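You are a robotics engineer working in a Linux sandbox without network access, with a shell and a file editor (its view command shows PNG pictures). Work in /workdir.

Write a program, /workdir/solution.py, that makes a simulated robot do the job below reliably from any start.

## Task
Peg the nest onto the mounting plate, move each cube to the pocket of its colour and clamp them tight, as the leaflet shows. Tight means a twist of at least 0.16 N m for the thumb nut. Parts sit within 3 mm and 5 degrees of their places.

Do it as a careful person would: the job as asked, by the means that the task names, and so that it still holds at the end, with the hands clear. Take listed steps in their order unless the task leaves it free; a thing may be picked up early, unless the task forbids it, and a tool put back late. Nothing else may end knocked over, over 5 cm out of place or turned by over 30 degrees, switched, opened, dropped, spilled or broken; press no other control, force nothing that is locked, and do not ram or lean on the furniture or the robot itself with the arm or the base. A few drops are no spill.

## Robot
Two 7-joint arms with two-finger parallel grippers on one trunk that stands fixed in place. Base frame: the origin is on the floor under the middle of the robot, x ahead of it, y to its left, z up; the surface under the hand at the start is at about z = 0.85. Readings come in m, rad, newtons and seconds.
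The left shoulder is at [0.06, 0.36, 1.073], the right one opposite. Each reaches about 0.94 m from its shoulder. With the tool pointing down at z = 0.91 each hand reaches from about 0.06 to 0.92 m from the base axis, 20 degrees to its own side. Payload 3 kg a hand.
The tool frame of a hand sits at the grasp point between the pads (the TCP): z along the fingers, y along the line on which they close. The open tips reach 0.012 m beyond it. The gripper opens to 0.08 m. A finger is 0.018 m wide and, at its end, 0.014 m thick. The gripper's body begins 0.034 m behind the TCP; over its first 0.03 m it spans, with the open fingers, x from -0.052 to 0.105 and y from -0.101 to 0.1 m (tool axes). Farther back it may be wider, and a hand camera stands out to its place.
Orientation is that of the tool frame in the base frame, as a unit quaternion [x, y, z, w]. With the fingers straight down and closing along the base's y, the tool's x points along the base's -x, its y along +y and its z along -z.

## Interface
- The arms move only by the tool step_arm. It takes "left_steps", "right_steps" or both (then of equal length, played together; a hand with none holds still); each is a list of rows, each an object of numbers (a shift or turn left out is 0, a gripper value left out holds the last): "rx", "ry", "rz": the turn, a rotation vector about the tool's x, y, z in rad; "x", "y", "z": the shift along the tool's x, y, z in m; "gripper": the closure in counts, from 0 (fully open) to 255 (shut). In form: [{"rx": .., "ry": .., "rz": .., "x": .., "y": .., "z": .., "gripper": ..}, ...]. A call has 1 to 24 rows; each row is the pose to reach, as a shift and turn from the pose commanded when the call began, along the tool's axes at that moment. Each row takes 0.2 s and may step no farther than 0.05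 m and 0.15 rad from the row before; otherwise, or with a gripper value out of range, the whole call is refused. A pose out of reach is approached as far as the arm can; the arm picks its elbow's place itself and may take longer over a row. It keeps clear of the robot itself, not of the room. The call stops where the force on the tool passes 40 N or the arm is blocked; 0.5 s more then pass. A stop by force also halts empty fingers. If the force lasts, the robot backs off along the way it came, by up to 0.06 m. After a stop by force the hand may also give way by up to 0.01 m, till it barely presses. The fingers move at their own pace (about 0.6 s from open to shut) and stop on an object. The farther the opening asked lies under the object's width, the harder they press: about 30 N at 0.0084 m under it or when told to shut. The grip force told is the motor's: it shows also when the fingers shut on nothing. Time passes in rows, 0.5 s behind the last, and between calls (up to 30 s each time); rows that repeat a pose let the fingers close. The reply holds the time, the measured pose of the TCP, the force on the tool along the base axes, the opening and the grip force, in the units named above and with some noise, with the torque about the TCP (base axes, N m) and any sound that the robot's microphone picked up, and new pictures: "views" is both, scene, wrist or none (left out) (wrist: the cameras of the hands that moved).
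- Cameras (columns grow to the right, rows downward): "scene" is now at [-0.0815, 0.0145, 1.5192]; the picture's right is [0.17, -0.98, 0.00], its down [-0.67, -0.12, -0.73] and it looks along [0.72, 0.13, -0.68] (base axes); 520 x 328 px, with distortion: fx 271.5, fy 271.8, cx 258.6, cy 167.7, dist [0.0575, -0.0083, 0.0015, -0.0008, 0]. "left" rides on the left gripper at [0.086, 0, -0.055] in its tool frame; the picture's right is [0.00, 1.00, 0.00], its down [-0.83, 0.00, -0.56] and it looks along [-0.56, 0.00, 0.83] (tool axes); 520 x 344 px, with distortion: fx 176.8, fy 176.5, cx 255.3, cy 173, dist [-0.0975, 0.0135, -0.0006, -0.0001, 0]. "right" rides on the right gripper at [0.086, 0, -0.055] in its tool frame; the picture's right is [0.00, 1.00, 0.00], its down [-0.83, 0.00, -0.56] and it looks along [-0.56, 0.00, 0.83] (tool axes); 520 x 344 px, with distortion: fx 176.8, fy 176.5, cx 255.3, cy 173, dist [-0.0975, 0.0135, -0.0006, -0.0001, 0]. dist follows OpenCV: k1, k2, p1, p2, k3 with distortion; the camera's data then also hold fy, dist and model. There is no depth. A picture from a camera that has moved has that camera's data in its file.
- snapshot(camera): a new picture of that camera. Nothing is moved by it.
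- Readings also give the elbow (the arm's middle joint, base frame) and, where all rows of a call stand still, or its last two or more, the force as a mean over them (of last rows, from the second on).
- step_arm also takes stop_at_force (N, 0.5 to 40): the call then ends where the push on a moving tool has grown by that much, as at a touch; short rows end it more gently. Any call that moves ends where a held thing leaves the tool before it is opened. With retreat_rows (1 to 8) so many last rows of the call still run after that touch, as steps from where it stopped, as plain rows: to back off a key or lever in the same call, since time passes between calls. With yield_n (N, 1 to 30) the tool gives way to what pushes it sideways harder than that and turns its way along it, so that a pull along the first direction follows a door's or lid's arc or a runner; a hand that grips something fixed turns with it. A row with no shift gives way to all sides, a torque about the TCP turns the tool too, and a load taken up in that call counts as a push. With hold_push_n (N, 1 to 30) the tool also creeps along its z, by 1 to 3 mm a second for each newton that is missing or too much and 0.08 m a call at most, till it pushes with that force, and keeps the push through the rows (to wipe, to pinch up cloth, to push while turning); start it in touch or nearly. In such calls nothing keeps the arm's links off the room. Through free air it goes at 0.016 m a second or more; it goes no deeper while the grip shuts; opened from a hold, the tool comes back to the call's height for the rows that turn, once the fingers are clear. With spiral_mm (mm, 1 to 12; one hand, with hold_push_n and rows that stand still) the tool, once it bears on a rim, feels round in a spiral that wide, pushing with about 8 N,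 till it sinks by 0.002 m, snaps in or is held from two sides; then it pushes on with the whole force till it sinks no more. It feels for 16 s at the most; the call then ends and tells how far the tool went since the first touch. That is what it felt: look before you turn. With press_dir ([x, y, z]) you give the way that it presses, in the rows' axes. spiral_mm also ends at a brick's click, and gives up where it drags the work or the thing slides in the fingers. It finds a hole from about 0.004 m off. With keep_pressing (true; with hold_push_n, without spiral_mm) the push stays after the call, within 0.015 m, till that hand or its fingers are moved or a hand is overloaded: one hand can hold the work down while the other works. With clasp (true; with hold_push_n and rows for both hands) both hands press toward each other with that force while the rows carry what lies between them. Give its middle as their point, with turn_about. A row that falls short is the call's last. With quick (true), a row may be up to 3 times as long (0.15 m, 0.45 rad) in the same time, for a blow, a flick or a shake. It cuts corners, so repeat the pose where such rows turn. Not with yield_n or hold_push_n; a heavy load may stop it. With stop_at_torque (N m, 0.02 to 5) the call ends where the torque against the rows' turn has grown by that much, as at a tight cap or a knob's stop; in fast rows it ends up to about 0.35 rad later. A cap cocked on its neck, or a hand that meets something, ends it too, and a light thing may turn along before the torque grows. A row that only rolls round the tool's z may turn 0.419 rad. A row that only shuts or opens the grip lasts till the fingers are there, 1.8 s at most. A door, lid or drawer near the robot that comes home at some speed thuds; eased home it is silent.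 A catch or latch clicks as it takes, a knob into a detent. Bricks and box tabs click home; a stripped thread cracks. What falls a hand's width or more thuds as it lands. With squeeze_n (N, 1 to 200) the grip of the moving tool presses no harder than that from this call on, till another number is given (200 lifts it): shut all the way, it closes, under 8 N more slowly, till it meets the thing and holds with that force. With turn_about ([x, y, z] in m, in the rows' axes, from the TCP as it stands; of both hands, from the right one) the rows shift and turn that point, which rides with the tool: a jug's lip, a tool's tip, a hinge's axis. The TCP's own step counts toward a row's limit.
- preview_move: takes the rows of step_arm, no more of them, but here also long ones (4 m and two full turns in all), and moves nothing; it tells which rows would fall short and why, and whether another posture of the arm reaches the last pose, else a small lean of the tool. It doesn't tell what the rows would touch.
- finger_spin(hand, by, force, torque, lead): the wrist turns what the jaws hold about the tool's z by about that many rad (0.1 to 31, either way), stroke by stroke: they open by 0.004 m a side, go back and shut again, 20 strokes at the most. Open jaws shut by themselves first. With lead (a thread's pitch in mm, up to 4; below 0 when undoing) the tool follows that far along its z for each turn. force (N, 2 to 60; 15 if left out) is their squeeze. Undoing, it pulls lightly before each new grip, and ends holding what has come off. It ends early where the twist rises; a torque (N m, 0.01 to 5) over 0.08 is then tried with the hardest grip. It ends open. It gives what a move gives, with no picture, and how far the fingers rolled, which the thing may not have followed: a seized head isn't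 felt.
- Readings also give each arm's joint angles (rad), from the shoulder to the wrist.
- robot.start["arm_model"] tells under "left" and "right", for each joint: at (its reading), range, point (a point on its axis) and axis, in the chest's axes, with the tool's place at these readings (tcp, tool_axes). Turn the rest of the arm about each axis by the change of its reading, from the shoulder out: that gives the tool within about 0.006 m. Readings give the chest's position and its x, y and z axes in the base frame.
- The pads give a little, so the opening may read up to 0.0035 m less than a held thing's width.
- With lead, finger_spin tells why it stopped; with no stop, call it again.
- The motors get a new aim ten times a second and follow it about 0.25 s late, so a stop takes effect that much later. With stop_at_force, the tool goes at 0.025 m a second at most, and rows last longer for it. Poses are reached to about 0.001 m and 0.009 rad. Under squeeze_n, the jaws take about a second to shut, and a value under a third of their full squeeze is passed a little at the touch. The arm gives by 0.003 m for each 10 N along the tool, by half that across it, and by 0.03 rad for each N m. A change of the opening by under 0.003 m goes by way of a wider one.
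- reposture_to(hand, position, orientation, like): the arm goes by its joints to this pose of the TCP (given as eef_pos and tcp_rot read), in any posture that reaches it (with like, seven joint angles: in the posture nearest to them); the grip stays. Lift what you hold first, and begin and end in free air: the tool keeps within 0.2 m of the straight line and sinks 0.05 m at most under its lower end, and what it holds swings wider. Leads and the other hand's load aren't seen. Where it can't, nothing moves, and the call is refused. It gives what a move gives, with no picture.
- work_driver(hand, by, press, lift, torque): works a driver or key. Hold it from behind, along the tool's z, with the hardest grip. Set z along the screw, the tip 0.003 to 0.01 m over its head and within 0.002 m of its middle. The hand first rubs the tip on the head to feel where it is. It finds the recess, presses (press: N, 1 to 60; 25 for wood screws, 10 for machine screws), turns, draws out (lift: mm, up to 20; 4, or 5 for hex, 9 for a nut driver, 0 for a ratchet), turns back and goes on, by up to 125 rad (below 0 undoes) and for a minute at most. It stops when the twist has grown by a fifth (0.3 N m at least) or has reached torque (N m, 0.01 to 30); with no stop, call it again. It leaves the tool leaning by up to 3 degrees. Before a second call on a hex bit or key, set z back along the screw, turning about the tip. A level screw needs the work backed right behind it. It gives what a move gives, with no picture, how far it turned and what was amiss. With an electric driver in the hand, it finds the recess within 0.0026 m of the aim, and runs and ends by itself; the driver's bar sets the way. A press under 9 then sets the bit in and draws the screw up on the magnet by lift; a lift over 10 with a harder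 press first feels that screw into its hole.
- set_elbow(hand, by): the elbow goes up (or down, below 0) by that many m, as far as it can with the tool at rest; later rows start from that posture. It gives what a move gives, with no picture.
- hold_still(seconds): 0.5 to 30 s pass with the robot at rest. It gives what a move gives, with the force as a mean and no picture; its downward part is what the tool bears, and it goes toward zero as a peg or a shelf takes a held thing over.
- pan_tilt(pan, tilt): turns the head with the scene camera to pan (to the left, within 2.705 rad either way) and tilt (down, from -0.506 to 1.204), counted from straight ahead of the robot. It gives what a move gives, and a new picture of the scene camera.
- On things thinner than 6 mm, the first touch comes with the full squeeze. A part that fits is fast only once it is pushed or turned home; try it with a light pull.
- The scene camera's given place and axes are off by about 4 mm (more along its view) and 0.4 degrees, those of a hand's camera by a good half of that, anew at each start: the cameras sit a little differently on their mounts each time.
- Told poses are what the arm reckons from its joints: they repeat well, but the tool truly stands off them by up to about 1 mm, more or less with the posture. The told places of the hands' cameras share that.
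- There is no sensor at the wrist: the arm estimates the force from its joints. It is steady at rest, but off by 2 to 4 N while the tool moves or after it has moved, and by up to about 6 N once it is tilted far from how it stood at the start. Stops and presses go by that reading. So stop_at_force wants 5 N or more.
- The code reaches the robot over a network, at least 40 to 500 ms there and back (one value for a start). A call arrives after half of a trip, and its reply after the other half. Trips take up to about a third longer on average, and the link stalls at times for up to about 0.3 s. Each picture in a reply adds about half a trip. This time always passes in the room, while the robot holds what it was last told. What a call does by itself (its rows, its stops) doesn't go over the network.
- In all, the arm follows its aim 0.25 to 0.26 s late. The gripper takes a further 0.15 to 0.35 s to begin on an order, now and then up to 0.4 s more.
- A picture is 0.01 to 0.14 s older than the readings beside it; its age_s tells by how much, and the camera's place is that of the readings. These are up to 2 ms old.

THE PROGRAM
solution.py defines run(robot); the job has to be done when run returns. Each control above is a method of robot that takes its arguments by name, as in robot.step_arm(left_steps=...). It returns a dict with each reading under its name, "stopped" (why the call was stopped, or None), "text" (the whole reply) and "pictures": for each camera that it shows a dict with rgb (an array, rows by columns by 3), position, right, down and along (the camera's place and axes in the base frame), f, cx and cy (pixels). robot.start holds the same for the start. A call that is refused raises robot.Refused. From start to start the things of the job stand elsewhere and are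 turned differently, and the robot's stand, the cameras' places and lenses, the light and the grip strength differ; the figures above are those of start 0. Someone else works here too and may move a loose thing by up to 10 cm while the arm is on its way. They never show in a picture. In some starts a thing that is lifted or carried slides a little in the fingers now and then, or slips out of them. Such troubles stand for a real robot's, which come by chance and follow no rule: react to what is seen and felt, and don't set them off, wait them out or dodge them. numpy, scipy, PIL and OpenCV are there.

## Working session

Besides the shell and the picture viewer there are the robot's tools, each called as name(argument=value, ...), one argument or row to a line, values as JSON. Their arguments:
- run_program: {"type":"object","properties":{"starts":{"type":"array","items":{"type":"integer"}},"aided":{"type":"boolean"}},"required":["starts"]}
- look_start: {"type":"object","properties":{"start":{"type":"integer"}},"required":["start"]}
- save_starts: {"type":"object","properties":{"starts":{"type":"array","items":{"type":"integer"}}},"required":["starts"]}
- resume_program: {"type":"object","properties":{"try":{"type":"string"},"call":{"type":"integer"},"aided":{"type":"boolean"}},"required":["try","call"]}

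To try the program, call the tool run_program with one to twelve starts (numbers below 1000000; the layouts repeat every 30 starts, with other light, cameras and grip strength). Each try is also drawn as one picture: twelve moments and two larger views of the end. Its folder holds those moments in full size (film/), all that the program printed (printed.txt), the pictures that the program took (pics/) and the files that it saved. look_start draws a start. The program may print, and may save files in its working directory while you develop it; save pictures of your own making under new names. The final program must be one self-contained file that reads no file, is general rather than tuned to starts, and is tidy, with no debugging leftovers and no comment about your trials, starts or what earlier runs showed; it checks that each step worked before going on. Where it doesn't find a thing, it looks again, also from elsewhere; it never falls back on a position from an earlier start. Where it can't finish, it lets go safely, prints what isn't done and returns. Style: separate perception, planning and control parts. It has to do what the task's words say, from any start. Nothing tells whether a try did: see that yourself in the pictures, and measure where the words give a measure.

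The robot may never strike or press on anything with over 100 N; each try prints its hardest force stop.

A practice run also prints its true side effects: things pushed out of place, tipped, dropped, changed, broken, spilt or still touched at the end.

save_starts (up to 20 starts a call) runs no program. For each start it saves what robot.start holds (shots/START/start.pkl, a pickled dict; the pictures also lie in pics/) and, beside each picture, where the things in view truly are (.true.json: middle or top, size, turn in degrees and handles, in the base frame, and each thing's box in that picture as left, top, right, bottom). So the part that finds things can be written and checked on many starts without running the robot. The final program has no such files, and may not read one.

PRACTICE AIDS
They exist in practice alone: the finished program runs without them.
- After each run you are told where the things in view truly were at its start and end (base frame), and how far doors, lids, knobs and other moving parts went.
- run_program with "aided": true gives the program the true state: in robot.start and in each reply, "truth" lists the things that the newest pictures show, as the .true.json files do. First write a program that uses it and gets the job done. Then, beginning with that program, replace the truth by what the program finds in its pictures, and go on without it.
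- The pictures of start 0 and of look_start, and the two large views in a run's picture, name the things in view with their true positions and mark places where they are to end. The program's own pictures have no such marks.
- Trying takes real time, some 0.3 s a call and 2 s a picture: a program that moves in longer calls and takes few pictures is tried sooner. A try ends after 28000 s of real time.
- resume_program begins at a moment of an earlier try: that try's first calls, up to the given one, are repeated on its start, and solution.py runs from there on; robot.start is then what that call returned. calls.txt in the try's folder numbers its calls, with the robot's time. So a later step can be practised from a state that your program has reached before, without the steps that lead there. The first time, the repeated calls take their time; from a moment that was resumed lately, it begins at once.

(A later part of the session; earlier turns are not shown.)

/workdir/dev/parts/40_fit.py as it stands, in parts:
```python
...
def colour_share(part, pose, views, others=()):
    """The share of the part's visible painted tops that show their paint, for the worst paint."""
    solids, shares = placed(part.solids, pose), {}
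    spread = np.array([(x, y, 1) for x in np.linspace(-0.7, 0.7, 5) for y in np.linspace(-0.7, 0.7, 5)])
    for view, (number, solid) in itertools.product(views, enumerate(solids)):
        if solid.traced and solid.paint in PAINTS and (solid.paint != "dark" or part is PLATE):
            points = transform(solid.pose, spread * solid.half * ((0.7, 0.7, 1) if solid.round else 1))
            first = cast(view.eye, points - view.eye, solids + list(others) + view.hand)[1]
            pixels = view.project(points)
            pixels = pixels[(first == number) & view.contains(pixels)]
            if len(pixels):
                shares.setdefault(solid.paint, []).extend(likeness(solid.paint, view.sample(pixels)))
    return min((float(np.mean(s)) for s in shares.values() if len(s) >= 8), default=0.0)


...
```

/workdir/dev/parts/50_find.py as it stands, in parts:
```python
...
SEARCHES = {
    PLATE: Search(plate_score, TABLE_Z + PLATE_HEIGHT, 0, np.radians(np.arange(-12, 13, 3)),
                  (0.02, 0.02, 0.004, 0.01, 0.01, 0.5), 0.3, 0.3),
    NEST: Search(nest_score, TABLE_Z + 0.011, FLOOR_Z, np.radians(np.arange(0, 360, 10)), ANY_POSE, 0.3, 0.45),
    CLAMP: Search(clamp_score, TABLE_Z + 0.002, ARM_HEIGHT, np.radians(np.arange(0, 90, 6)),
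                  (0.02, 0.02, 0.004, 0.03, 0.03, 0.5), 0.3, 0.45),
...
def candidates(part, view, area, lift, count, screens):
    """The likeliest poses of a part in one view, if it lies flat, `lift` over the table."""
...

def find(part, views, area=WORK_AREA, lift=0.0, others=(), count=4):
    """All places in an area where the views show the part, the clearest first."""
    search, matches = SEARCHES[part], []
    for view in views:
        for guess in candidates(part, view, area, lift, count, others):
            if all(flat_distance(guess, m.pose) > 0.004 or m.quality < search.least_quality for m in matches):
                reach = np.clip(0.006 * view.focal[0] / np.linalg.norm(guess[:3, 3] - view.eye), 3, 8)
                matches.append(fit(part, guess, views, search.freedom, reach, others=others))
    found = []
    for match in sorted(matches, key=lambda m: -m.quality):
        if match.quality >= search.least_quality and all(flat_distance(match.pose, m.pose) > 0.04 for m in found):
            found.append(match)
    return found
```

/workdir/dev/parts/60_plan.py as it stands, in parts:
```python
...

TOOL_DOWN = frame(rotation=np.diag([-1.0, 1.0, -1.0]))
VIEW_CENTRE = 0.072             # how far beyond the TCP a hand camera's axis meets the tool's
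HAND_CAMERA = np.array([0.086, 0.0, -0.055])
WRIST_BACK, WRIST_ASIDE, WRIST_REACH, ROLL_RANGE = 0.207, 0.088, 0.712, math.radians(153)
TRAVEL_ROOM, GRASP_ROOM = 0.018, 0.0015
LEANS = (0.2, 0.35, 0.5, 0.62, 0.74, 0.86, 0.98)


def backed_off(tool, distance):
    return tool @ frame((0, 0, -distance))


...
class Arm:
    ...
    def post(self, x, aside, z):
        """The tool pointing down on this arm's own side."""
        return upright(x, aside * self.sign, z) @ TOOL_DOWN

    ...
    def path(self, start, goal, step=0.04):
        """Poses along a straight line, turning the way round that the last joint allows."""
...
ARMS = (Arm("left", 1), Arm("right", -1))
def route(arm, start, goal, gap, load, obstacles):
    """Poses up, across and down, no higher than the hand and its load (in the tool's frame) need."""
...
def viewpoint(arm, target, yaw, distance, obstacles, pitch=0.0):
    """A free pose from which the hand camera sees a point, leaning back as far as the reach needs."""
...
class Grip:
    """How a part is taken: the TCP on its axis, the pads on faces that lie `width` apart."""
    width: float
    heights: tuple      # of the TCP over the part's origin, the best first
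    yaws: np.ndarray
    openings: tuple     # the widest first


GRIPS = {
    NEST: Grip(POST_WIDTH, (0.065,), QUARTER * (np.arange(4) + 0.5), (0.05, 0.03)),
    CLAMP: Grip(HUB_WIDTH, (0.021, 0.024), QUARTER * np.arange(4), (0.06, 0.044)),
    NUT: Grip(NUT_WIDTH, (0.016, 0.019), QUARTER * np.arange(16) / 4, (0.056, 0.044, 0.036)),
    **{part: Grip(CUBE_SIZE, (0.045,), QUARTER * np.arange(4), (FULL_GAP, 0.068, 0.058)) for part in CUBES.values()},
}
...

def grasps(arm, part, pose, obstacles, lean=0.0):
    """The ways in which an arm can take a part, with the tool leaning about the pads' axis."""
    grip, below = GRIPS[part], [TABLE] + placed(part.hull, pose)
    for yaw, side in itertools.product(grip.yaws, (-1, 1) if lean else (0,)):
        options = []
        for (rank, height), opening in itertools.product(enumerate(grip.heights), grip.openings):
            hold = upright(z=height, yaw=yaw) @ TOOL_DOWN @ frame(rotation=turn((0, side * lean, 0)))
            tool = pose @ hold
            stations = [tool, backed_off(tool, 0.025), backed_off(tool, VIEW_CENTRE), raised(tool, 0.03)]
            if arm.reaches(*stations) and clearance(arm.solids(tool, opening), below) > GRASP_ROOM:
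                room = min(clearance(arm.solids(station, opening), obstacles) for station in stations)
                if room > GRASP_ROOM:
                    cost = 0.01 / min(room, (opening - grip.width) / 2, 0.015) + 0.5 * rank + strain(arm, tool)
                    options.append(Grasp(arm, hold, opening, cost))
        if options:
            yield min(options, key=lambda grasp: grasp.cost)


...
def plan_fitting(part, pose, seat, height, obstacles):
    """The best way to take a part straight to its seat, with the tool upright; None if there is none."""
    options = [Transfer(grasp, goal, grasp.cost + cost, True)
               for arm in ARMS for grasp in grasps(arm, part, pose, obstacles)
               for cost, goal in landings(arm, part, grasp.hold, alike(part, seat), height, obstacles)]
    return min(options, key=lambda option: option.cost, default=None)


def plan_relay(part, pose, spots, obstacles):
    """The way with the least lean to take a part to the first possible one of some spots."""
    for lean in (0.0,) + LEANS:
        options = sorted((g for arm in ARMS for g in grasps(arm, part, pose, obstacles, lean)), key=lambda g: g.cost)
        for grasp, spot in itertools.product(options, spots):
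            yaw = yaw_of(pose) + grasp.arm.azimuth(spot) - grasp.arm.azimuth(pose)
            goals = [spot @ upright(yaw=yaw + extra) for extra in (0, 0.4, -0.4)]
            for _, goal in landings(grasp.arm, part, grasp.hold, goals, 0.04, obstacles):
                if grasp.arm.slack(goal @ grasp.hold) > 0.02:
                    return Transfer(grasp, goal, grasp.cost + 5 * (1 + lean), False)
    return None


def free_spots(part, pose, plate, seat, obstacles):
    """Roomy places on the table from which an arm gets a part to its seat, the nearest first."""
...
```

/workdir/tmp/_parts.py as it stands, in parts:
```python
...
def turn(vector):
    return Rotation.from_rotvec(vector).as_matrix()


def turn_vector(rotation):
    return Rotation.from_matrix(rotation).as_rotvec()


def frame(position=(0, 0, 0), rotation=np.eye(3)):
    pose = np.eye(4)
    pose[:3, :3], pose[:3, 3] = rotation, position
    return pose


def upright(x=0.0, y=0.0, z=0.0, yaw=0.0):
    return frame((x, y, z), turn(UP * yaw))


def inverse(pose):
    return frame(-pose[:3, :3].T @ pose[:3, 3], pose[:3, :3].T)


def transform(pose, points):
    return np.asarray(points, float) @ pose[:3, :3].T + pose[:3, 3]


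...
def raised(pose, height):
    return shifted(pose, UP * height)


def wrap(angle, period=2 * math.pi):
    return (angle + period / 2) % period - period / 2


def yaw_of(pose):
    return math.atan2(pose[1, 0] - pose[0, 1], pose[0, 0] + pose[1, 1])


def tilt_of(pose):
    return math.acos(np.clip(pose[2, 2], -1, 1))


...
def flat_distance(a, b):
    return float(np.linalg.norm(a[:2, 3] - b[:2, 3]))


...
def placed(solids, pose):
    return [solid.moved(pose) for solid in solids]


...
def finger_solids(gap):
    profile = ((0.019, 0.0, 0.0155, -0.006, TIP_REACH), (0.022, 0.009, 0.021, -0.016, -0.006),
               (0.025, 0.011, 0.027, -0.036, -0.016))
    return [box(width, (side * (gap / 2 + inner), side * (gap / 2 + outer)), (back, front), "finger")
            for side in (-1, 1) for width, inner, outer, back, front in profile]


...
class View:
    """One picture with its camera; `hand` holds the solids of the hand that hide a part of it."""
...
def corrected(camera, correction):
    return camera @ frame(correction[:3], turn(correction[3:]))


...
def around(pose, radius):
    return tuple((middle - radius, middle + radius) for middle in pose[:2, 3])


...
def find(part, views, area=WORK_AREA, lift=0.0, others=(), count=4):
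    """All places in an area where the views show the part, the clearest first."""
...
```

```bash
cd /workdir && python3 - <<'E'
p='dev/parts/60_plan.py'
s=open(p).read()
s=s.replace('''LEANS = (0.2, 0.35, 0.5, 0.62, 0.74, 0.86, 0.98)
''','''# To reach far the tool leans (rad) and takes a part off its middle (as a share of Grip.inset).
STRETCHES = sorted(itertools.product((0.25, 0.4, 0.52, 0.64, 0.75, 0.87, 1.0), (0.0, 0.5, 1.0)),
                   key=lambda stretch: stretch[0] + 0.6 * stretch[1] ** 2)
''')
s=s.replace('''    openings: tuple     # the widest first
''','''    openings: tuple     # the widest first
    inset: float = 0.0  # how far off the axis the pads still hold
''')
s=s.replace('(FULL_GAP, 0.068, 0.058)) for','(FULL_GAP, 0.068, 0.058), 0.021) for')
s=s.replace('def grasps(arm, part, pose, obstacles, lean=0.0):','def grasps(arm, part, pose, obstacles, lean=0.0, inset=0.0):')
s=s.replace('''TOOL_DOWN @ frame(rotation=turn((0, side * lean, 0)))
            tool = pose''','''TOOL_DOWN
            hold = hold @ frame((-side * inset * grip.inset, 0, 0), turn((0, side * lean, 0)))
            tool = pose''')
s=s.replace('''    for lean in (0.0,) + LEANS:
        options = sorted((g for arm in ARMS for g in grasps(arm, part, pose, obstacles, lean)), key=lambda g: g.cost)
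''','''    for lean, inset in [(0.0, 0.0)] + STRETCHES:
        options = [grasp for arm in ARMS for grasp in grasps(arm, part, pose, obstacles, lean, inset)]
        options.sort(key=lambda grasp: grasp.cost)
''')
s=s.replace('0.088, 0.712,','0.088, 0.714,')
open(p,'w').write(s)
E
cat > dev/parts/70_control.py <<'E'
# --------------------------------------------------------------------------
# Control
# --------------------------------------------------------------------------

MAX_ROWS = 24
SHUT = 255
TOUCH_N = 8.0


def closure(gap):
    return int(np.clip(round(SHUT * (1 - gap / FULL_GAP)), 0, SHUT))


def rows_to(start, poses):
    """Rows that take the tool from one pose through others."""
    steps = (inverse(start) @ pose for pose in poses)
    return [dict(zip(("x", "y", "z", "rx", "ry", "rz"), map(float, (*step[:3, 3], *turn_vector(step[:3, :3])))))
            for step in steps]


class Hand:
    """One arm with its gripper and camera."""

    def __init__(self, robot, arm):
        self.robot, self.arm, self.side = robot, arm, arm.side
        self.reply = robot.start
        self.aim = self.pose            # the pose last commanded, from which rows count
        self.correction = np.zeros(6)   # of the camera's mount

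    @property
    def pose(self):
        rotation = Rotation.from_quat(self.reply[self.side + "_tcp_rot"]).as_matrix()
        return frame(self.reply[self.side + "_eef_pos"], rotation)

    @property
    def gap(self):
        return self.reply[self.side + "_finger_gap"]

    @property
    def force(self):
        return np.array(self.reply[self.side + "_force"])

    def holds(self, width):
        return -0.004 < self.gap - width < 0.002

    def look(self):
        picture = self.robot.snapshot(camera=self.side)["pictures"][self.side]
        return View(picture, self.correction, placed(finger_solids(self.gap) + HAND_BODY[:1], self.pose))

    def follow(self, poses, settle=0, gripper=None, **options):
        """Go through the poses; False if the call was stopped or the last pose was missed."""
        poses = list(poses) or [self.aim]
        poses += poses[-1:] * settle
        while poses:
            count = MAX_ROWS if len(poses) <= MAX_ROWS else min(MAX_ROWS, len(poses) - settle - 1)
            rows = rows_to(self.aim, poses[:count])
            if gripper is not None:
                rows[0]["gripper"] = gripper
            self.reply = self.robot.step_arm(**{self.side + "_steps": rows}, **options)
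            self.aim, poses = poses[count - 1], poses[count:]
            if self.reply["stopped"] or np.linalg.norm((self.aim - self.pose)[:3, 3]) > 0.006:
                self.aim = self.pose
                return False
        return True

    def move(self, goal, step=0.025, **options):
        return self.follow(self.arm.path(self.aim, goal, step), **options)

    def feel(self, goal, step=0.005, **options):
        """Move slowly and stop at a touch."""
        return self.move(goal, step, stop_at_force=TOUCH_N, **options)

    def open(self, gap):
        self.follow([], settle=2, gripper=closure(gap))

    def shut(self):
        self.follow([], gripper=SHUT)

    def press(self, newtons, seconds=1.0, **options):
        """Push along the tool."""
        rows = [{"z": 0.0}] * round(seconds / 0.2)
        self.reply = self.robot.step_arm(**{self.side + "_steps": rows}, hold_push_n=newtons, **options)
        self.aim = self.pose

    def spin(self, angle, **options):
        self.reply = self.robot.finger_spin(hand=self.side, by=angle, **options)
        self.aim = self.pose


E
cat > dev/parts/80_job.py <<'E'
# --------------------------------------------------------------------------
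# What is known about the table
# --------------------------------------------------------------------------

IN_HAND = (0.003, 0.0007, 0.003, 0.01, 0.08, 0.015)
ON_PLATE = (0.005, 0.005, 0.0003, 0.002, 0.002, 0.05)


@dataclass(eq=False)
class Thing:
    part: Part
    pose: np.ndarray = None     # None while its place is not known
    seated: bool = False


class Scene:
    """The places of all things, kept up to date from views."""

    def __init__(self):
        self.plate, self.tray, self.nest, self.clamp, self.nut = map(Thing, (PLATE, TRAY, NEST, CLAMP, NUT))
        self.cubes = [Thing(CUBES[colour]) for colour, _, _ in POCKETS]
        self.things = [self.plate, self.tray, self.nest, self.clamp, self.nut] + self.cubes

    def _known(self, left_out):
        return [thing for thing in self.things if thing.pose is not None and thing not in left_out]

    def _backdrop(self):
        return [] if self.plate.pose is None else placed(BACKDROP, self.plate.pose)

    def obstacles(self, *left_out):
        return self._backdrop() + [s for t in self._known(left_out) for s in placed(t.part.hull, t.pose)]

    def screens(self, thing):
        """What may hide a thing from a camera."""
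        tall = [t for t in self._known([thing, self.plate, self.tray, self.nest])]
        return self._backdrop() + [s for t in tall for s in placed(t.part.hull, t.pose)]

    def search(self, thing, views, area=WORK_AREA):
        """Look for a thing in an area; places that other known things take do not count."""
        taken = [other.pose for other in self._known([thing]) if other.part is thing.part]
        for match in find(thing.part, views, area, others=self.screens(thing)):
            if all(flat_distance(match.pose, pose) > 0.03 for pose in taken):
                thing.pose = match.pose
                return True
        return False

    def confirm(self, thing, views):
        """Refine the pose of a thing that is about where it was."""
        search = SEARCHES[thing.part]
        match = fit(thing.part, thing.pose, views, search.freedom, 6.0, others=self.screens(thing))
        if match.quality >= search.least_quality:
            thing.pose = match.pose
        return match.quality >= search.least_quality


# --------------------------------------------------------------------------
# The job
# --------------------------------------------------------------------------

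class Trouble(Exception):
    """A step failed in a way that calls for a fresh look and another try."""


@dataclass(frozen=True)
class Seat:
    """Where a part goes."""
    base: Thing
    place: np.ndarray   # in the base's frame
    depth: float        # how far the part goes down between other parts


class Job:
    def __init__(self, robot):
        self.robot, self.scene = robot, Scene()
        self.hands = {arm: Hand(robot, arm) for arm in ARMS}
        self.plate_seen = {}        # the plate's pose as each arm reckons it

    # Moving about

    def travel(self, hand, goal, gap=None, load=(), skip=()):
        """Go to a pose over everything that is in the way, once the other hand has made room."""
        for other in self.hands.values():
            if other is not hand and flat_distance(other.pose, self.parking(other)) > 0.15:
                self.park(other)
        self.go(hand, goal, gap, load, skip)

    def go(self, hand, goal, gap=None, load=(), skip=()):
        widest = max(hand.gap, gap or 0)
        poses = route(hand.arm, hand.aim, goal, widest, load, self.scene.obstacles(*skip) + [TABLE])
        if poses is None:
            raise Trouble("no free way for the %s hand" % hand.side)
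        if not hand.follow(poses, settle=3, gripper=None if gap is None else closure(gap)):
            raise Trouble("the %s hand was stopped on its way" % hand.side)

    @staticmethod
    def parking(hand):
        return hand.arm.post(0.45, 0.48, 1.15)

    def park(self, hand):
        self.go(hand, self.parking(hand))

    # Looking

    def survey(self):
        views = []
        for hand in self.hands.values():
            self.park(hand)
            views.append(hand.look())
        for hand, aside in zip(self.hands.values(), (0.15, 0.27)):
            self.travel(hand, hand.arm.post(0.62, aside, 1.15))
            views.append(hand.look())
        for thing in self.scene.things:
            if thing.pose is None:
                self.scene.search(thing, views)
        return views

    def calibrate(self, hand):
        plate, views, poses = self.scene.plate, [], []
        for yaw, pitch in ((-1.2, 0), (0, 0), (0, 0.3), (1.0, 0), (2.3, 0)):
            tool = viewpoint(hand.arm, plate.pose[:3, 3], -hand.arm.sign * yaw, 0.19, self.scene.obstacles(), pitch)
            if tool is not None:
                self.travel(hand, tool)
                view = hand.look()
                found = find(PLATE, [view], around(plate.pose, 0.12), others=self.scene.screens(plate), count=1)
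                if found:
                    views.append(view)
                    poses.append(found[0].pose)
        hand.correction, plate.pose = calibrate(views, poses)
        self.plate_seen[hand.arm] = plate.pose

    # Handling

    def pick(self, thing, grasp):
        hand, grip = self.hands[grasp.arm], GRIPS[thing.part]
        planned = thing.pose
        self.travel(hand, backed_off(planned @ grasp.hold, VIEW_CENTRE), grasp.opening)
        view = hand.look()
        if not self.scene.confirm(thing, [view]):
            if not self.scene.search(thing, [view], around(planned, 0.16)):
                thing.pose = None
            raise Trouble("the %s is not where it was" % thing.part.name)
        tool = thing.pose @ grasp.hold
        if not (hand.move(backed_off(tool, 0.05), settle=1) and hand.feel(tool, settle=3)):
            hand.move(backed_off(tool, VIEW_CENTRE))
            raise Trouble("the fingers met something beside the %s" % thing.part.name)
        hand.shut()
        if not hand.holds(grip.width):
            hand.open(grasp.opening)
            hand.move(backed_off(tool, VIEW_CENTRE))
            raise Trouble("the fingers missed the %s" % thing.part.name)
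        return inverse(hand.pose) @ thing.pose

    def set_down(self, hand, thing, held, goal):
        load = placed(thing.part.hull, held)
        self.travel(hand, raised(goal, 0.022) @ inverse(held), load=load, skip=[thing])
        hand.feel(raised(goal, 0.004) @ inverse(held))
        hand.feel(raised(goal, -0.004) @ inverse(held), 0.001)
        thing.pose = goal
        hand.open(GRIPS[thing.part].openings[0])
        hand.move(raised(hand.aim, 0.05))

    def insert(self, hand, thing, held, goal, seat):
        part = thing.part
        base = self.plate_seen[hand.arm] if seat.base is self.scene.plate else seat.base.pose
        place = inverse(seat.base.pose) @ goal
        load = placed(part.hull, held)
        self.travel(hand, raised(goal, seat.depth + 0.04) @ inverse(held), load=load, skip=[thing])
        view = hand.look()
        match = fit(part, hand.pose @ held, [view], IN_HAND, 6.0, axes=hand.pose[:3, :3])
        held = inverse(hand.pose) @ match.pose
        if seat.base is self.scene.nest:
            guess = upright(*base[:2, 3], self.plate_seen[hand.arm][2, 3], yaw_of(base))
            others = [s for t in self.scene.things if t.seated and t is not seat.base for s in placed(t.part.solids, t.pose)]
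            base = fit(NEST, guess, [view], ON_PLATE, 4.0, others=others + placed(part.solids, match.pose)).pose
        goal = base @ place
        tool = goal @ inverse(held)
        hand.move(raised(tool, seat.depth + 0.004), 0.012, settle=3)
        hand.feel(raised(tool, -0.003), 0.0015)
        if hand.pose[2, 3] - tool[2, 3] > 0.002 and part is not NUT:
            hand.press(10, spiral_mm=3)
        thing.pose = goal
        return tool

    def fetch(self, things, seat):
        scene = self.scene
        for _ in range(6):
            goal = seat.base.pose @ seat.place
            plans = []
            for thing in things:
                obstacles = scene.obstacles(thing)
                plan = plan_fitting(thing.part, thing.pose, goal, seat.depth + 0.04, obstacles) or plan_relay(
                    thing.part, thing.pose, free_spots(thing.part, thing.pose, scene.plate.pose, goal, obstacles), obstacles)
                if plan:
                    plans.append((plan, thing))
            plan, thing = min(plans, key=lambda item: item[0].cost)
            hand = self.hands[plan.grasp.arm]
            try:
                held = self.pick(thing, plan.grasp)
            except Trouble as trouble:
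                print(trouble)
                continue
            if plan.final:
                return hand, thing, self.insert(hand, thing, held, plan.goal, seat)
            self.set_down(hand, thing, held, plan.goal)

    def release(self, hand, thing):
        hand.open(GRIPS[thing.part].width + 0.006)
        hand.move(raised(hand.aim, 0.06))
        thing.seated = True

    def run(self):
        scene = self.scene
        self.survey()
        for hand in reversed(self.hands.values()):
            self.calibrate(hand)
        hand, thing, tool = self.fetch([scene.nest], Seat(scene.plate, upright(), PEG_LENGTH))
        hand.press(20, 2)
        hand.move(raised(hand.aim, 0.002), 0.001, stop_at_force=6)
        hand.press(20, 2)
        self.release(hand, thing)
        for colour, i, j in POCKETS:
            seat = Seat(scene.nest, upright(i * POCKET_OFFSET, j * POCKET_OFFSET, FLOOR_Z), RIM_Z - FLOOR_Z)
            hand, thing, tool = self.fetch([c for c in scene.cubes if c.part is CUBES[colour] and not c.seated], seat)
            self.release(hand, thing)
        top = FLOOR_Z + CUBE_SIZE
        hand, thing, tool = self.fetch([scene.clamp], Seat(scene.nest, upright(z=top, yaw=QUARTER / 2), STUD_Z - top))
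        self.release(hand, thing)
        hand, thing, tool = self.fetch([scene.nut], Seat(scene.nest, upright(z=STUD_Z - 0.002), 0.002))
        hand.look()
        hand.spin(6.3, lead=THREAD_PITCH_MM)
        hand.look()


def run(robot):
    Job(robot).run()
E
cat > dev/trace.py <<'E'


# ---- development tracing ----
import pickle as _pk, time as _time, traceback as _tb
np.set_printoptions(precision=4, suppress=True, linewidth=200)
_log = open('log.txt', 'w', buffering=1)
def L(*a): print(*a, file=_log)
def _p(T): return '(%.4f %.4f %.4f y%.1f t%.1f)' % (*T[:3, 3], math.degrees(yaw_of(T)), math.degrees(tilt_of(T)))
_N = [0]; _truth = [[]]
_NAMES = {'cube nest': NEST, 'cross clamp': CLAMP, 'thumb nut': NUT, 'blue cube': CUBES['blue'], 'red cube': CUBES['red'], 'white cube': CUBES['white'], 'nest kit tray': TRAY}
class _Robot:
    def __init__(s, r): s._r = r; s.start = r.start; s.Refused = r.Refused; s.last = r.start
    def __getattr__(s, name):
        def call(**k):
            _N[0] += 1
            short = {a: (b if not a.endswith('_steps') else '%d rows, last %s' % (len(b), {c: round(v, 4) for c, v in b[-1].items() if abs(v) > 5e-5}) + (' g%s' % b[0]['gripper'] if 'gripper' in b[0] else '')) for a, b in k.items()}
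            try: r = getattr(s._r, name)(**k)
            except s.Refused as e:
                L('#%d' % _N[0], name, short, 'REFUSED', e); raise
            side = k.get('hand') or k.get('camera') or ('left' if 'left_steps' in k else 'right')
            L('#%d' % _N[0], name, short)
            if name == 'snapshot':
                _truth[0] = r.get('truth') or []
                _pk.dump(dict(pic=r['pictures'][side], truth=_truth[0], last={a: b for a, b in s.last.items() if a != 'pictures'}), open('%03d.pkl' % _N[0], 'wb'))
            elif name == 'preview_move': L('     ', r['text'])
            else:
                s.last = r
                extra = [l for l in r['text'].split('\n') if not l.startswith(('left', 'right', 'chest', 'head', 'time_s', 'truth')) and l.strip()]
                L('      t%.1f' % r['time_s'], np.array(r[side + '_eef_pos']), 'F', r[side + '_force'], 'T', r[side + '_torque'], 'gap', r[side + '_finger_gap'], r[side + '_grasp_force'], 'STOP %s' % r['stopped'] if r['stopped'] else '', ' | '.join(extra)[:600])
            return r
        return call
def _vs_truth(m):
    ts = [t for t in _truth[0] if _NAMES.get(t['name']) is m.part]
    if not ts: return ''
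    mid = {NEST: 0.0425, CLAMP: 0.01, NUT: 0.008, TRAY: 0.007}.get(m.part, 0.025)
    c = transform(m.pose, [0, 0, mid]); t = min(ts, key=lambda t: np.linalg.norm(c - t['centre']))
    return 'err %s dyaw %.1f truetilt %s' % (((c - t['centre']) * 1000).round(1), math.degrees(wrap(yaw_of(m.pose) - math.radians(t['yaw'] + 90), m.part.period)), t['tilt'])
_fit = fit
def fit(part, guess, views, freedom, *a, **k):
    m = _fit(part, guess, views, freedom, *a, **k)
    L('   fit', part.name, _p(m.pose), 'd', ((m.pose - guess)[:3, 3] * 1000).round(1), 'q %.2f/%.2f n%d' % (m.support, m.colour, m.count), 'inhand' if freedom is IN_HAND else '', _vs_truth(m))
    return m
_cal = calibrate
def calibrate(views, poses):
    r = _cal(views, poses); L('   calib', len(views), r[0], _p(r[1])); return r
_follow = Hand.follow
def _f(self, *a, **k):
    r = _follow(self, *a, **k); d = self.pose[:3, 3] - self.aim[:3, 3]
    L('         off', (d * 1000).round(1), np.degrees(turn_vector(self.pose[:3, :3] @ self.aim[:3, :3].T)).round(2)); return r
Hand.follow = _f
_print = print
def print(*a, **k):
    _print(*a, **k)
    if 'file' not in k: _print('PRINT', *a, file=_log)
_run = run
def run(robot):
    try: _run(_Robot(robot))
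    except Exception:
        L(_tb.format_exc()); _print(_tb.format_exc()[-600:])
E
cat > dev/build.sh <<'E'
#!/bin/sh
cd /workdir
if [ "$1" = final ]; then cat dev/parts/*.py > solution.py; else cat dev/parts/*.py dev/trace.py $1 > solution.py; fi
python3 -m py_compile solution.py
E
chmod +x dev/build.sh; dev/build.sh; python3 dev/t_plan.py | grep -n NONE
```

```text
8:7 3s ne:r1.0 bl:r0.8 bl:r5.1[14>0.76,-0.36] bl:r0.7 re:r0.7 white cube NONE cl:l1.1 nu:l0.8
11:10 2s ne:l0.7 bl:r0.7 bl:r0.7 red cube NONE wh:r0.7 cl:l1.1 nu:l0.8
20:19 2s ne:l1.4 bl:r0.7 bl:r1.8[14>0.80,-0.32] bl:r0.7 red cube NONE wh:r0.7 cl:l1.1 nu:l0.7
```

run_program(
  starts=[18],
  aided=true,
)

```text
start 18: the program ran to its end; ended at 3 s after 1 calls; force stops 0; side effects: none; picture: runs/009_start18/film.png
truly, at the start (base frame, m): cube nest middle [0.599, 0.174, 0.906], turned -140.0 degrees; blue cube middle [0.746, -0.389, 0.875], turned -24.0 degrees; white cube middle [0.6, -0.386, 0.875], turned -125.0 degrees; red cube middle [0.521, -0.314, 0.875], turned 88.0 degrees; blue cube middle [0.724, -0.145, 0.875], turned -107.0 degrees; cross clamp middle [0.675, 0.365, 0.864], turned -48.0 degrees; thumb nut middle [0.527, 0.35, 0.858], turned -1.0 degrees; nest kit tray middle [0.66, 0.31, 0.857], turned -90.0 degrees; feeder power switch middle [0.97, 0.359, 0.964], turned to -12.0 degrees (shut -12.0, open 12.0); cube fixture leaflet middle [0.92, 0.09, 0.983], turned -90.0 degrees
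truly, at the end (base frame, m): cube nest middle [0.599, 0.174, 0.906], turned -140.0 degrees; blue cube middle [0.746, -0.389, 0.875], turned -24.0 degrees; white cube middle [0.6, -0.386, 0.875], turned -125.0 degrees; red cube middle [0.521, -0.314, 0.875], turned 88.0 degrees; blue cube middle [0.724, -0.145, 0.875], turned -107.0 degrees; cross clamp middle [0.675, 0.365, 0.864], turned -48.0 degrees; thumb nut middle [0.527, 0.35, 0.858], turned -1.0 degrees; nest kit tray middle [0.66, 0.31, 0.857], turned -90.0 degrees
truly, parts that move: feeder power switch turns from -12 (shut) to 12 (open) degrees: -12 at the start, -12 to -12 on the way, -12 at the end
tion.py", line 1062, in park
    self.go(hand, self.parking(hand))
    ~~~~~~~^^^^^^^^^^^^^^^^^^^^^^^^^^
  File "solution.py", line 1054, in go
    if not hand.follow(poses, settle=3, gripper=None if gap is None else closure(gap)):
           ~~~~~~~~~~~^^^^^^^^^^^^^^^^^^^^^^^^^^^^^^^^^^^^^^^^^^^^^^^^^^^^^^^^^^^^^^^^
  File "solution.py", line 1245, in _f
    r = _follow(self, *a, **k); d = self.pose[:3, 3] - self.aim[:3, 3]
  File "solution.py", line 933, in follow
    self.aim, poses = poses[count - 1], poses[count:]
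                      ~~~~~^^^^^^^^^^^
IndexError: list index out of range
```

```bash
cd /workdir && sed -i 's/count = MAX_ROWS if len(poses) <= MAX_ROWS else/count = len(poses) if len(poses) <= MAX_ROWS else/' dev/parts/70_control.py && dev/build.sh && wc -l solution.py dev/parts/*
```

```text
  1256 solution.py
   115 dev/parts/10_head.py
    88 dev/parts/20_models.py
   115 dev/parts/30_view.py
   178 dev/parts/40_fit.py
   149 dev/parts/50_find.py
   228 dev/parts/60_plan.py
    89 dev/parts/70_control.py
   235 dev/parts/80_job.py
  2453 total
```

run_program(
  starts=[18],
  aided=true,
)

```text
start 18: the program ran to its end; ended at 54 s after 11 calls; force stops 0; side effects: none; picture: runs/010_start18/film.png
truly, at the start (base frame, m): cube nest middle [0.599, 0.174, 0.906], turned -140.0 degrees; blue cube middle [0.746, -0.389, 0.875], turned -24.0 degrees; white cube middle [0.6, -0.386, 0.875], turned -125.0 degrees; red cube middle [0.521, -0.314, 0.875], turned 88.0 degrees; blue cube middle [0.724, -0.145, 0.875], turned -107.0 degrees; cross clamp middle [0.675, 0.365, 0.864], turned -48.0 degrees; thumb nut middle [0.527, 0.35, 0.858], turned -1.0 degrees; nest kit tray middle [0.66, 0.31, 0.857], turned -90.0 degrees; feeder power switch middle [0.97, 0.359, 0.964], turned to -12.0 degrees (shut -12.0, open 12.0); cube fixture leaflet middle [0.92, 0.09, 0.983], turned -90.0 degrees
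truly, at the end (base frame, m): cube nest middle [0.599, 0.174, 0.906], turned -140.0 degrees; blue cube middle [0.746, -0.389, 0.875], turned -24.0 degrees; white cube middle [0.6, -0.386, 0.875], turned -125.0 degrees; red cube middle [0.521, -0.314, 0.875], turned 88.0 degrees; blue cube middle [0.724, -0.145, 0.875], turned -107.0 degrees; cross clamp middle [0.675, 0.365, 0.864], turned -48.0 degrees; thumb nut middle [0.527, 0.35, 0.858], turned -1.0 degrees; nest kit tray middle [0.66, 0.31, 0.857], turned -90.0 degrees
truly, parts that move: feeder power switch turns from -12 (shut) to 12 (open) degrees: -12 at the start, -12 to -12 on the way, -12 at the end
~~~~~~~~~^^
  File "solution.py", line 1177, in run
    self.calibrate(hand)
    ~~~~~~~~~~~~~~^^^^^^
  File "solution.py", line 1090, in calibrate
    hand.correction, plate.pose = calibrate(views, poses)
                                  ~~~~~~~~~^^^^^^^^^^^^^^
  File "solution.py", line 1242, in calibrate
    r = _cal(views, poses); L('   calib', len(views), r[0], _p(r[1])); return r
  File "solution.py", line 492, in calibrate
    start = np.concatenate([np.zeros(6), poses[0][:3, 3], [yaw_of(poses[0])]])
                                         ~~~~~^^^
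IndexError: list index out of range
```

```bash
cd /workdir && cut -c1-200 runs/010_start18/log.txt | head -80
```

```text
#1 step_arm {'left_steps': "12 rows, last {'x': 0.1551, 'y': 0.1903, 'z': 0.0321, 'ry': 0.002}"}
      t3.1 [0.4498 0.4798 1.1498] F [0.3, 0.7, -1.0] T [0.0, 0.13, 0.01] gap 0.0799 0.0  
         off [-0.2 -0.2 -0.2] [ 0.11 -0.11  0.  ]
#2 snapshot {'camera': 'left'}
#3 step_arm {'right_steps': "12 rows, last {'x': 0.1733, 'y': -0.1851, 'z': -0.0434, 'ry': -0.002, 'rz': 0.002}"}
      t6.5 [ 0.4497 -0.4804  1.1498] F [0.2, 1.1, -1.2] T [-0.31, 0.01, 0.09] gap 0.0799 0.1  
         off [-0.3 -0.4 -0.2] [0.   0.11 0.11]
#4 snapshot {'camera': 'right'}
#5 step_arm {'left_steps': "16 rows, last {'x': -0.17, 'y': -0.33}"}
      t10.7 [0.6196 0.1496 1.1497] F [-0.2, 0.1, -0.9] T [0.13, 0.2, -0.01] gap 0.0799 0.1  
         off [-0.4 -0.4 -0.3] [-0.   -0.11 -0.  ]
#6 snapshot {'camera': 'left'}
#7 step_arm {'left_steps': "16 rows, last {'x': 0.17, 'y': 0.33}"}
      t14.9 [0.4497 0.4799 1.1497] F [-0.4, 0.4, -0.2] T [0.02, -0.05, -0.13] gap 0.0799 0.1  
         off [-0.3 -0.1 -0.3] [ 0.11 -0.11  0.  ]
#8 step_arm {'right_steps': "13 rows, last {'x': -0.17, 'y': 0.21}"}
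      t18.1 [ 0.6202 -0.2704  1.1503] F [2.1, 2.9, -1.4] T [-0.43, 0.42, 0.05] gap 0.0799 0.0  
         off [ 0.2 -0.4  0.3] [0.   0.11 0.11]
#9 snapshot {'camera': 'right'}
   fit mounting plate (0.6067 0.0109 0.8633 y0.0 t0.2) d [ 3.7 -4.1 -1.7] q 0.19/0.15 n328  
   fit mounting plate (0.5624 0.4376 0.8635 y1.5 t0.1) d [ 1.4  0.6 -1.5] q 0.20/0.52 n212  
   fit mounting plate (0.4690 0.4880 0.8617 y0.3 t0.1) d [ 2.   3.  -3.3] q 0.23/0.55 n182  
   fit mounting plate (0.5631 0.4202 0.8578 y0.0 t0.1) d [ 2.4  1.1 -7.2] q 0.21/0.53 n212  
   fit mounting plate (0.6145 0.0031 0.8644 y-0.2 t0.4) d [-2.5 -1.9 -0.6] q 0.55/0.25 n327  
   fit mounting plate (1.1137 -0.6874 0.8650 y-16.4 t0.1) d [2.5 3.3 0. ] q 0.56/0.98 n54  
   fit mounting plate (0.5674 -0.3742 0.8632 y-2.9 t0.2) d [ 1.6 -0.4 -1.8] q 0.24/0.55 n244  
   fit mounting plate (0.3745 -0.1226 0.8703 y-0.5 t0.2) d [-0.5 -5.6  5.3] q 0.27/0.96 n99  
   fit mounting plate (0.6144 0.0031 0.8644 y-0.2 t0.4) d [ 3.4 -1.9 -0.6] q 0.55/0.25 n328  
   fit mounting plate (0.7100 0.0199 0.8662 y0.7 t0.1) d [1.  0.9 1.2] q 0.16/0.27 n304  
   fit mounting plate (1.0939 -0.4670 0.8628 y-7.2 t0.0) d [-18.2   7.9  -2.2] q 0.50/0.48 n115  
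   fit mounting plate (1.1049 -0.5124 0.8649 y-1.4 t0.0) d [-6.8 10.6 -0.1] q 0.27/0.74 n82  
   fit mounting plate (0.6145 0.0030 0.8645 y-0.2 t0.4) d [-0.5  2.  -0.5] q 0.55/0.25 n327  
   fit mounting plate (0.7178 -0.0168 0.8657 y-0.7 t0.1) d [-0.4 -1.2  0.7] q 0.19/0.33 n305  
   fit mounting plate (0.7185 0.0224 0.8651 y-0.9 t0.1) d [-0.5  1.4  0.1] q 0.15/0.26 n302  
   fit mounting plate (0.5219 -0.2162 0.8629 y0.2 t0.1) d [-1.1  0.8 -2.1] q 0.22/0.66 n310  
   fit tray (0.6534 0.3098 0.8478 y0.1 t0.8) d [ 2.4 -3.2 -2.2] q 0.32/0.55 n1992  err [-6.6 -0.2 -2.2] dyaw 0.1 truetilt 0
   fit tray (0.6686 0.3210 0.8501 y19.2 t0.1) d [ 0.8 -1.5  0.1] q 0.22/0.36 n1994  err [ 8.6 11.   0.1] dyaw 19.2 truetilt 0
   fit tray (0.6473 0.3299 0.8489 y160.3 t0.1) d [-0.6  1.5 -1.1] q 0.15/0.29 n1914  err [-12.7  19.9  -1.1] dyaw -19.7 truetilt 0
   fit tray (0.6678 0.2760 0.8502 y60.1 t0.1) d [-0.3 -1.4  0.2] q 0.17/0.13 n1876  err [  7.8 -33.9   0.2] dyaw 60.1 truetilt 0
   fit tray (0.7229 0.3793 0.8508 y-0.9 t0.2) d [ 3.9 -1.7  0.8] q 0.13/0.25 n1979  err [62.9 69.3  0.8] dyaw -0.9 truetilt 0
   fit tray (0.6772 0.3101 0.8488 y-0.7 t0.2) d [ 2.2 -0.9 -1.2] q 0.23/0.30 n2006  err [17.2  0.1 -1.2] dyaw -0.7 truetilt 0
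   fit tray (0.7223 0.3088 0.8497 y-1.2 t0.6) d [ 3.3 -2.2 -0.3] q 0.19/0.28 n2115  err [62.2 -1.1 -0.3] dyaw -1.2 truetilt 0
   fit tray (0.6754 0.2477 0.8508 y-0.9 t0.3) d [0.4 2.7 0.8] q 0.16/0.19 n2222  err [ 15.4 -62.3   0.8] dyaw -0.9 truetilt 0
   fit tray (0.6773 0.3193 0.8495 y19.7 t0.2) d [ 0.2  0.6 -0.5] q 0.20/0.39 n2015  err [17.3  9.3 -0.5] dyaw 19.7 truetilt 0
   fit tray (0.6666 0.3644 0.8500 y161.2 t0.1) d [-1.1 -0.   0. ] q 0.15/0.26 n1770  err [ 6.6 54.4  0. ] dyaw -18.8 truetilt 0
   fit tray (0.6556 0.3319 0.8507 y150.3 t0.1) d [-0.6 -0.4  0.7] q 0.14/0.21 n1991  err [-4.4 21.9  0.7] dyaw -29.7 truetilt 0
   fit tray (0.6630 0.3088 0.8452 y1.2 t0.3) d [-4.   9.8 -4.8] q 0.32/0.50 n2092  err [ 3.  -1.2 -4.8] dyaw 1.2 truetilt 0
   fit tray (0.6810 0.3070 0.8504 y169.8 t0.1) d [-1.8  3.   0.4] q 0.15/0.26 n2048  err [21.  -2.9  0.4] dyaw -10.2 truetilt 0
   fit tray (0.7133 0.2969 0.8509 y159.4 t0.1) d [-0.5  1.   0.9] q 0.14/0.13 n2107  err [ 53.3 -13.1   0.9] dyaw -20.6 truetilt 0
   fit tray (0.7006 0.3092 0.8497 y19.7 t0.2) d [-2.5  0.8 -0.3] q 0.19/0.31 n2070  err [40.6 -0.8 -0.3] dyaw 19.7 truetilt 0
   fit nest (0.5933 0.1804 0.8622 y-49.5 t0.8) d [0.9 2.2 1.2] q 0.46/0.88 n584  err [-5.2  6.6 -1.3] dyaw 0.5 truetilt 1
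   fit nest (0.6465 0.2240 0.8619 y129.6 t1.0) d [ 1.8 -0.7  0.9] q 0.28/0.00 n597  err [48.2 49.6 -1.6] dyaw 179.6 truetilt 1
   fit nest (0.7361 -0.1203 0.8592 y111.3 t3.3) d [-0.2  2.7 -1.8] q 0.22/0.00 n639  err [ 136.2 -296.6   -4.3] dyaw 161.3 truetilt 1
   fit nest (0.7088 -0.1714 0.8625 y-74.8 t2.8) d [1.6 0.5 1.5] q 0.20/0.00 n645  err [ 109.4 -343.3   -1.1] dyaw -24.8 truetilt 1
   fit nest (0.6068 0.1920 0.8623 y-49.8 t0.9) d [-0.5 -1.   1.3] q 0.35/0.65 n585  err [ 7.9 18.6 -1.2] dyaw 0.2 truetilt 1
   fit nest (0.7655 -0.4023 0.8620 y-1.9 t4.1) d [0.5 4.7 1. ] q 0.21/0.00 n495  err [ 167.  -579.4   -1.6] dyaw 48.1 truetilt 1
   fit nest (0.7519 -0.3356 0.8628 y-164.4 t2.5) d [-0.3  0.4  1.8] q 0.20/0.00 n547  err [ 154.6 -510.4   -0.8] dyaw -114.4 truetilt 1
   fit nest (0.7493 -0.3658 0.8618 y-168.2 t3.1) d [ 0.1 -0.8  0.8] q 0.20/0.00 n524  err [ 151.8 -541.5   -1.8] dyaw -118.2 truetilt 1
   fit nest (0.5976 0.1750 0.8580 y-49.6 t2.2) d [-0.1 -0.1 -3. ] q 0.53/0.72 n632  err [-0.5 -0.3 -5.5] dyaw 0.4 truetilt 1
   fit nest (0.6511 0.2201 0.8589 y129.8 t2.5) d [ 1.4  1.2 -2.1] q 0.28/0.00 n636  err [51.9 44.2 -4.7] dyaw 179.8 truetilt 1
   fit nest (0.7904 -0.4062 0.8624 y97.9 t3.7) d [ 0.2 -1.   1.4] q 0.24/0.00 n511  err [ 192.7 -582.6   -1.2] dyaw 147.9 truetilt 1
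   fit nest (0.7229 -0.4165 0.8589 y-85.4 t2.5) d [-0.7  2.4 -2.1] q 0.23/0.00 n498  err [ 125.7 -590.7   -4.6] dyaw -35.4 truetilt 1
   fit nest (0.6006 0.1871 0.8626 y-50.2 t1.0) d [2.7 0.6 1.6] q 0.40/0.82 n582  err [ 1.2 13.7 -0.9] dyaw -0.2 truetilt 1
   fit nest (0.6131 0.1847 0.8632 y-67.4 t2.7) d [0.9 1.  2.2] q 0.29/0.40 n604  err [12.1 11.1 -0.4] dyaw -17.4 truetilt 1
   fit nest (0.7518 -0.1708 0.8609 y26.2 t5.3) d [-0.2 -2.8 -0.1] q 0.19/0.00 n642  err [ 151.8 -341.    -2.8] dyaw 76.2 truetilt 1
   fit nest (0.7347 -0.4144 0.8606 y-20.4 t2.5) d [-2.6  2.7 -0.4] q 0.17/0.00 n483  err [ 135.3 -590.3   -2.9] dyaw 29.6 truetilt 1
   fit cross clamp (0.6679 0.3683 0.8529 y41.6 t0.7) d [ 3.1 -1.   0.9] q 0.48/0.79 n557  err [-7.2  3.4 -1.1] dyaw -0.4 truetilt 0
   fit cross clamp (0.8402 0.1178 0.8508 y36.7 t2.1) d [ 1.6  3.2 -1.2] q 0.16/0.28 n728  err [ 165.4 -247.5   -3.2] dyaw -5.3 truetilt 0
   fit cross clamp (0.6674 0.3785 0.8541 y52.3 t1.1) d [ 3.8 -3.1  2.1] q 0.25/0.62 n525  err [-7.8 13.5  0.1] dyaw 10.3 truetilt 0
   fit cross clamp (0.6795 0.3683 0.8521 y52.5 t2.7) d [ 1.3 -2.6  0.1] q 0.30/0.65 n592  err [ 4.2  3.7 -1.9] dyaw 10.5 truetilt 0
   fit cross clamp (0.9447 0.0096 0.8480 y48.6 t1.4) d [ 3.   0.1 -4. ] q 0.16/0.21 n447  err [ 270.  -355.5   -6. ] dyaw 6.6 truetilt 0
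   fit cross clamp (0.8590 0.1607 0.8521 y82.8 t3.1) d [-3.4  2.7  0.1] q 0.17/0.30 n628  err [ 184.5 -204.7   -1.9] dyaw 40.8 truetilt 0
   fit cross clamp (0.6731 0.3621 0.8541 y40.7 t1.8) d [1.2 1.  2.1] q 0.47/0.76 n594  err [-2.2 -2.8  0.1] dyaw -1.3 truetilt 0
   fit cross clamp (0.8375 0.1415 0.8581 y6.9 t1.9) d [-4.5 -3.7  6.1] q 0.20/0.41 n693  err [ 162.2 -223.6    4.1] dyaw -35.1 truetilt 0
   fit cross clamp (0.6879 0.3605 0.8511 y24.6 t3.2) d [ 4.2  1.6 -0.9] q 0.16/0.50 n663  err [12.5 -4.2 -2.9] dyaw -17.4 truetilt 0
   fit cross clamp (0.8368 0.1358 0.8506 y21.4 t3.7) d [ 2.1  2.9 -1.4] q 0.16/0.39 n713  err [ 161.2 -229.2   -3.4] dyaw -20.6 truetilt 0
   fit cross clamp (0.6772 0.3699 0.8498 y43.5 t7.6) d [-1.6 -2.9 -2.2] q 0.30/0.75 n586  err [ 1.5  6.  -4.2] dyaw 1.5 truetilt 0
   fit cross clamp (0.8464 0.1411 0.8551 y84.9 t1.1) d [-5.7  1.2  3.1] q 0.18/0.40 n670  err [ 171.4 -224.1    1.1] dyaw 42.9 truetilt 0
   fit cross clamp (0.6923 0.3674 0.8524 y19.4 t2.5) d [-1.4 -1.2  0.4] q 0.16/0.51 n651  err [16.8  2.3 -1.6] dyaw -22.6 truetilt 0
   fit cross clamp (0.6790 0.3564 0.8551 y61.2 t1.6) d [-1.  -2.9  3.1] q 0.17/0.47 n619  err [ 4.1 -8.4  1.1] dyaw 19.2 truetilt 0
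```

```bash
cd /workdir && python3 - <<'E'
p='dev/parts/40_fit.py'
s=open(p).read()
s=s.replace('''solid.paint in PAINTS and (solid.paint != "dark" or part is PLATE):''','''solid.paint in PAINTS and solid.half[:2].max() > 0.01:''')
open(p,'w').write(s)
p='dev/parts/50_find.py'
s=open(p).read()
s=s.replace("(0.02, 0.02, 0.004, 0.01, 0.01, 0.5), 0.3, 0.3)","(0.02, 0.02, 0.004, 0.01, 0.01, 0.5), 0.3, 0.65)")
a=s.index('def find(')
s=s[:a]+'''def find(part, views, area=WORK_AREA, lift=0.0, others=(), count=4):
    """The places in an area where the views show the part, view by view and the likeliest first."""
    search = SEARCHES[part]
    for view in views:
        for guess in candidates(part, view, area, lift, count, others):
            reach = np.clip(0.006 * view.focal[0] / np.linalg.norm(guess[:3, 3] - view.eye), 3, 8)
            match = fit(part, guess, [view], search.freedom, reach, others=others)
            if match.quality >= search.least_quality:
                yield match


'''
open(p,'w').write(s)
p='dev/parts/80_job.py'
s=open(p).read()
s=s.replace('''        views = []
        for hand in self.hands.values():
            self.park(hand)
            views.append(hand.look())
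        for hand, aside in zip(self.hands.values(), (0.15, 0.27)):
            self.travel(hand, hand.arm.post(0.62, aside, 1.15))
            views.append(hand.look())
        for thing in self.scene.things:
            if thing.pose is None:
                self.scene.search(thing, views)
        return views
''','''        looks = []
        for hand in self.hands.values():
            self.park(hand)
            looks.append((hand, hand.look()))
        for hand, aside in zip(self.hands.values(), (0.15, 0.27)):
            self.travel(hand, hand.arm.post(0.62, aside, 1.15))
            looks.insert(0, (hand, hand.look()))
        self.scene.search(self.scene.plate, [view for _, view in looks])
        for hand in reversed(self.hands.values()):
            self.calibrate(hand)
        for hand, view in looks:
            view.pose = corrected(view.told, hand.correction)
        for thing in self.scene.things:
            if thing.pose is None:
                side = "right" if thing in self.scene.cubes else "left"
                self.scene.search(thing, [view for hand, view in sorted(looks, key=lambda look: look[0].side != side)])
''')
s=s.replace('''                found = find(PLATE, [view], around(plate.pose, 0.12), others=self.scene.screens(plate), count=1)
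                if found:
                    views.append(view)
                    poses.append(found[0].pose)
''','''                match = next(find(PLATE, [view], around(plate.pose, 0.12), others=self.scene.screens(plate)), None)
                if match:
                    views.append(view)
                    poses.append(match.pose)
''')
s=s.replace('''        self.survey()
        for hand in reversed(self.hands.values()):
            self.calibrate(hand)
''','''        self.survey()
''')
open(p,'w').write(s)
E
dev/build.sh
```

```text
(no output)
```

run_program(
  starts=[18],
  aided=true,
)

```text
start 18: the program ran to its end; ended at 249 s after 108 calls; force stops 0; side effects: none; picture: runs/011_start18/film.png
truly, at the start (base frame, m): cube nest middle [0.599, 0.174, 0.906], turned -140.0 degrees; blue cube middle [0.746, -0.389, 0.875], turned -24.0 degrees; white cube middle [0.6, -0.386, 0.875], turned -125.0 degrees; red cube middle [0.521, -0.314, 0.875], turned 88.0 degrees; blue cube middle [0.724, -0.145, 0.875], turned -107.0 degrees; cross clamp middle [0.675, 0.365, 0.864], turned -48.0 degrees; thumb nut middle [0.527, 0.35, 0.858], turned -1.0 degrees; nest kit tray middle [0.66, 0.31, 0.857], turned -90.0 degrees; feeder power switch middle [0.97, 0.359, 0.964], turned to -12.0 degrees (shut -12.0, open 12.0); cube fixture leaflet middle [0.92, 0.09, 0.983], turned -90.0 degrees
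truly, at the end (base frame, m): cube nest middle [0.615, -0.001, 0.907], turned -90.0 degrees; blue cube middle [0.581, 0.035, 0.896], turned 0.0 degrees; white cube middle [0.58, -0.035, 0.896], turned -90.0 degrees; red cube middle [0.651, -0.036, 0.896], turned 90.0 degrees; blue cube middle [0.651, 0.034, 0.896], turned -90.0 degrees; cross clamp middle [0.615, 0.0, 0.931], turned -46.0 degrees; thumb nut middle [0.527, 0.35, 0.858], turned -1.0 degrees; nest kit tray middle [0.66, 0.31, 0.857], turned -90.0 degrees; feeder cord middle [0.955, 0.48, 0.864]
truly, parts that move: feeder power switch turns from -12 (shut) to 12 (open) degrees: -12 at the start, -12 to -12 on the way, -12 at the end; hopper lid turns from 0 (shut) to 110 (open) degrees: -0 at the start, -0 to -0 on the way, -0 at the end
the fingers met something beside the thumb nut
1253, in run
    try: _run(_Robot(robot))
         ~~~~^^^^^^^^^^^^^^^
  File "solution.py", line 1196, in run
    Job(robot).run()
    ~~~~~~~~~~~~~~^^
  File "solution.py", line 1189, in run
    hand, thing, tool = self.fetch([scene.nut], Seat(scene.nest, upright(z=STUD_Z - 0.002), 0.002))
                        ~~~~~~~~~~^^^^^^^^^^^^^^^^^^^^^^^^^^^^^^^^^^^^^^^^^^^^^^^^^^^^^^^^^^^^^^^^^
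  File "solution.py", line 1158, in fetch
    plan, thing = min(plans, key=lambda item: item[0].cost)
                  ~~~^^^^^^^^^^^^^^^^^^^^^^^^^^^^^^^^^^^^^^
ValueError: min() iterable argument is empty
```

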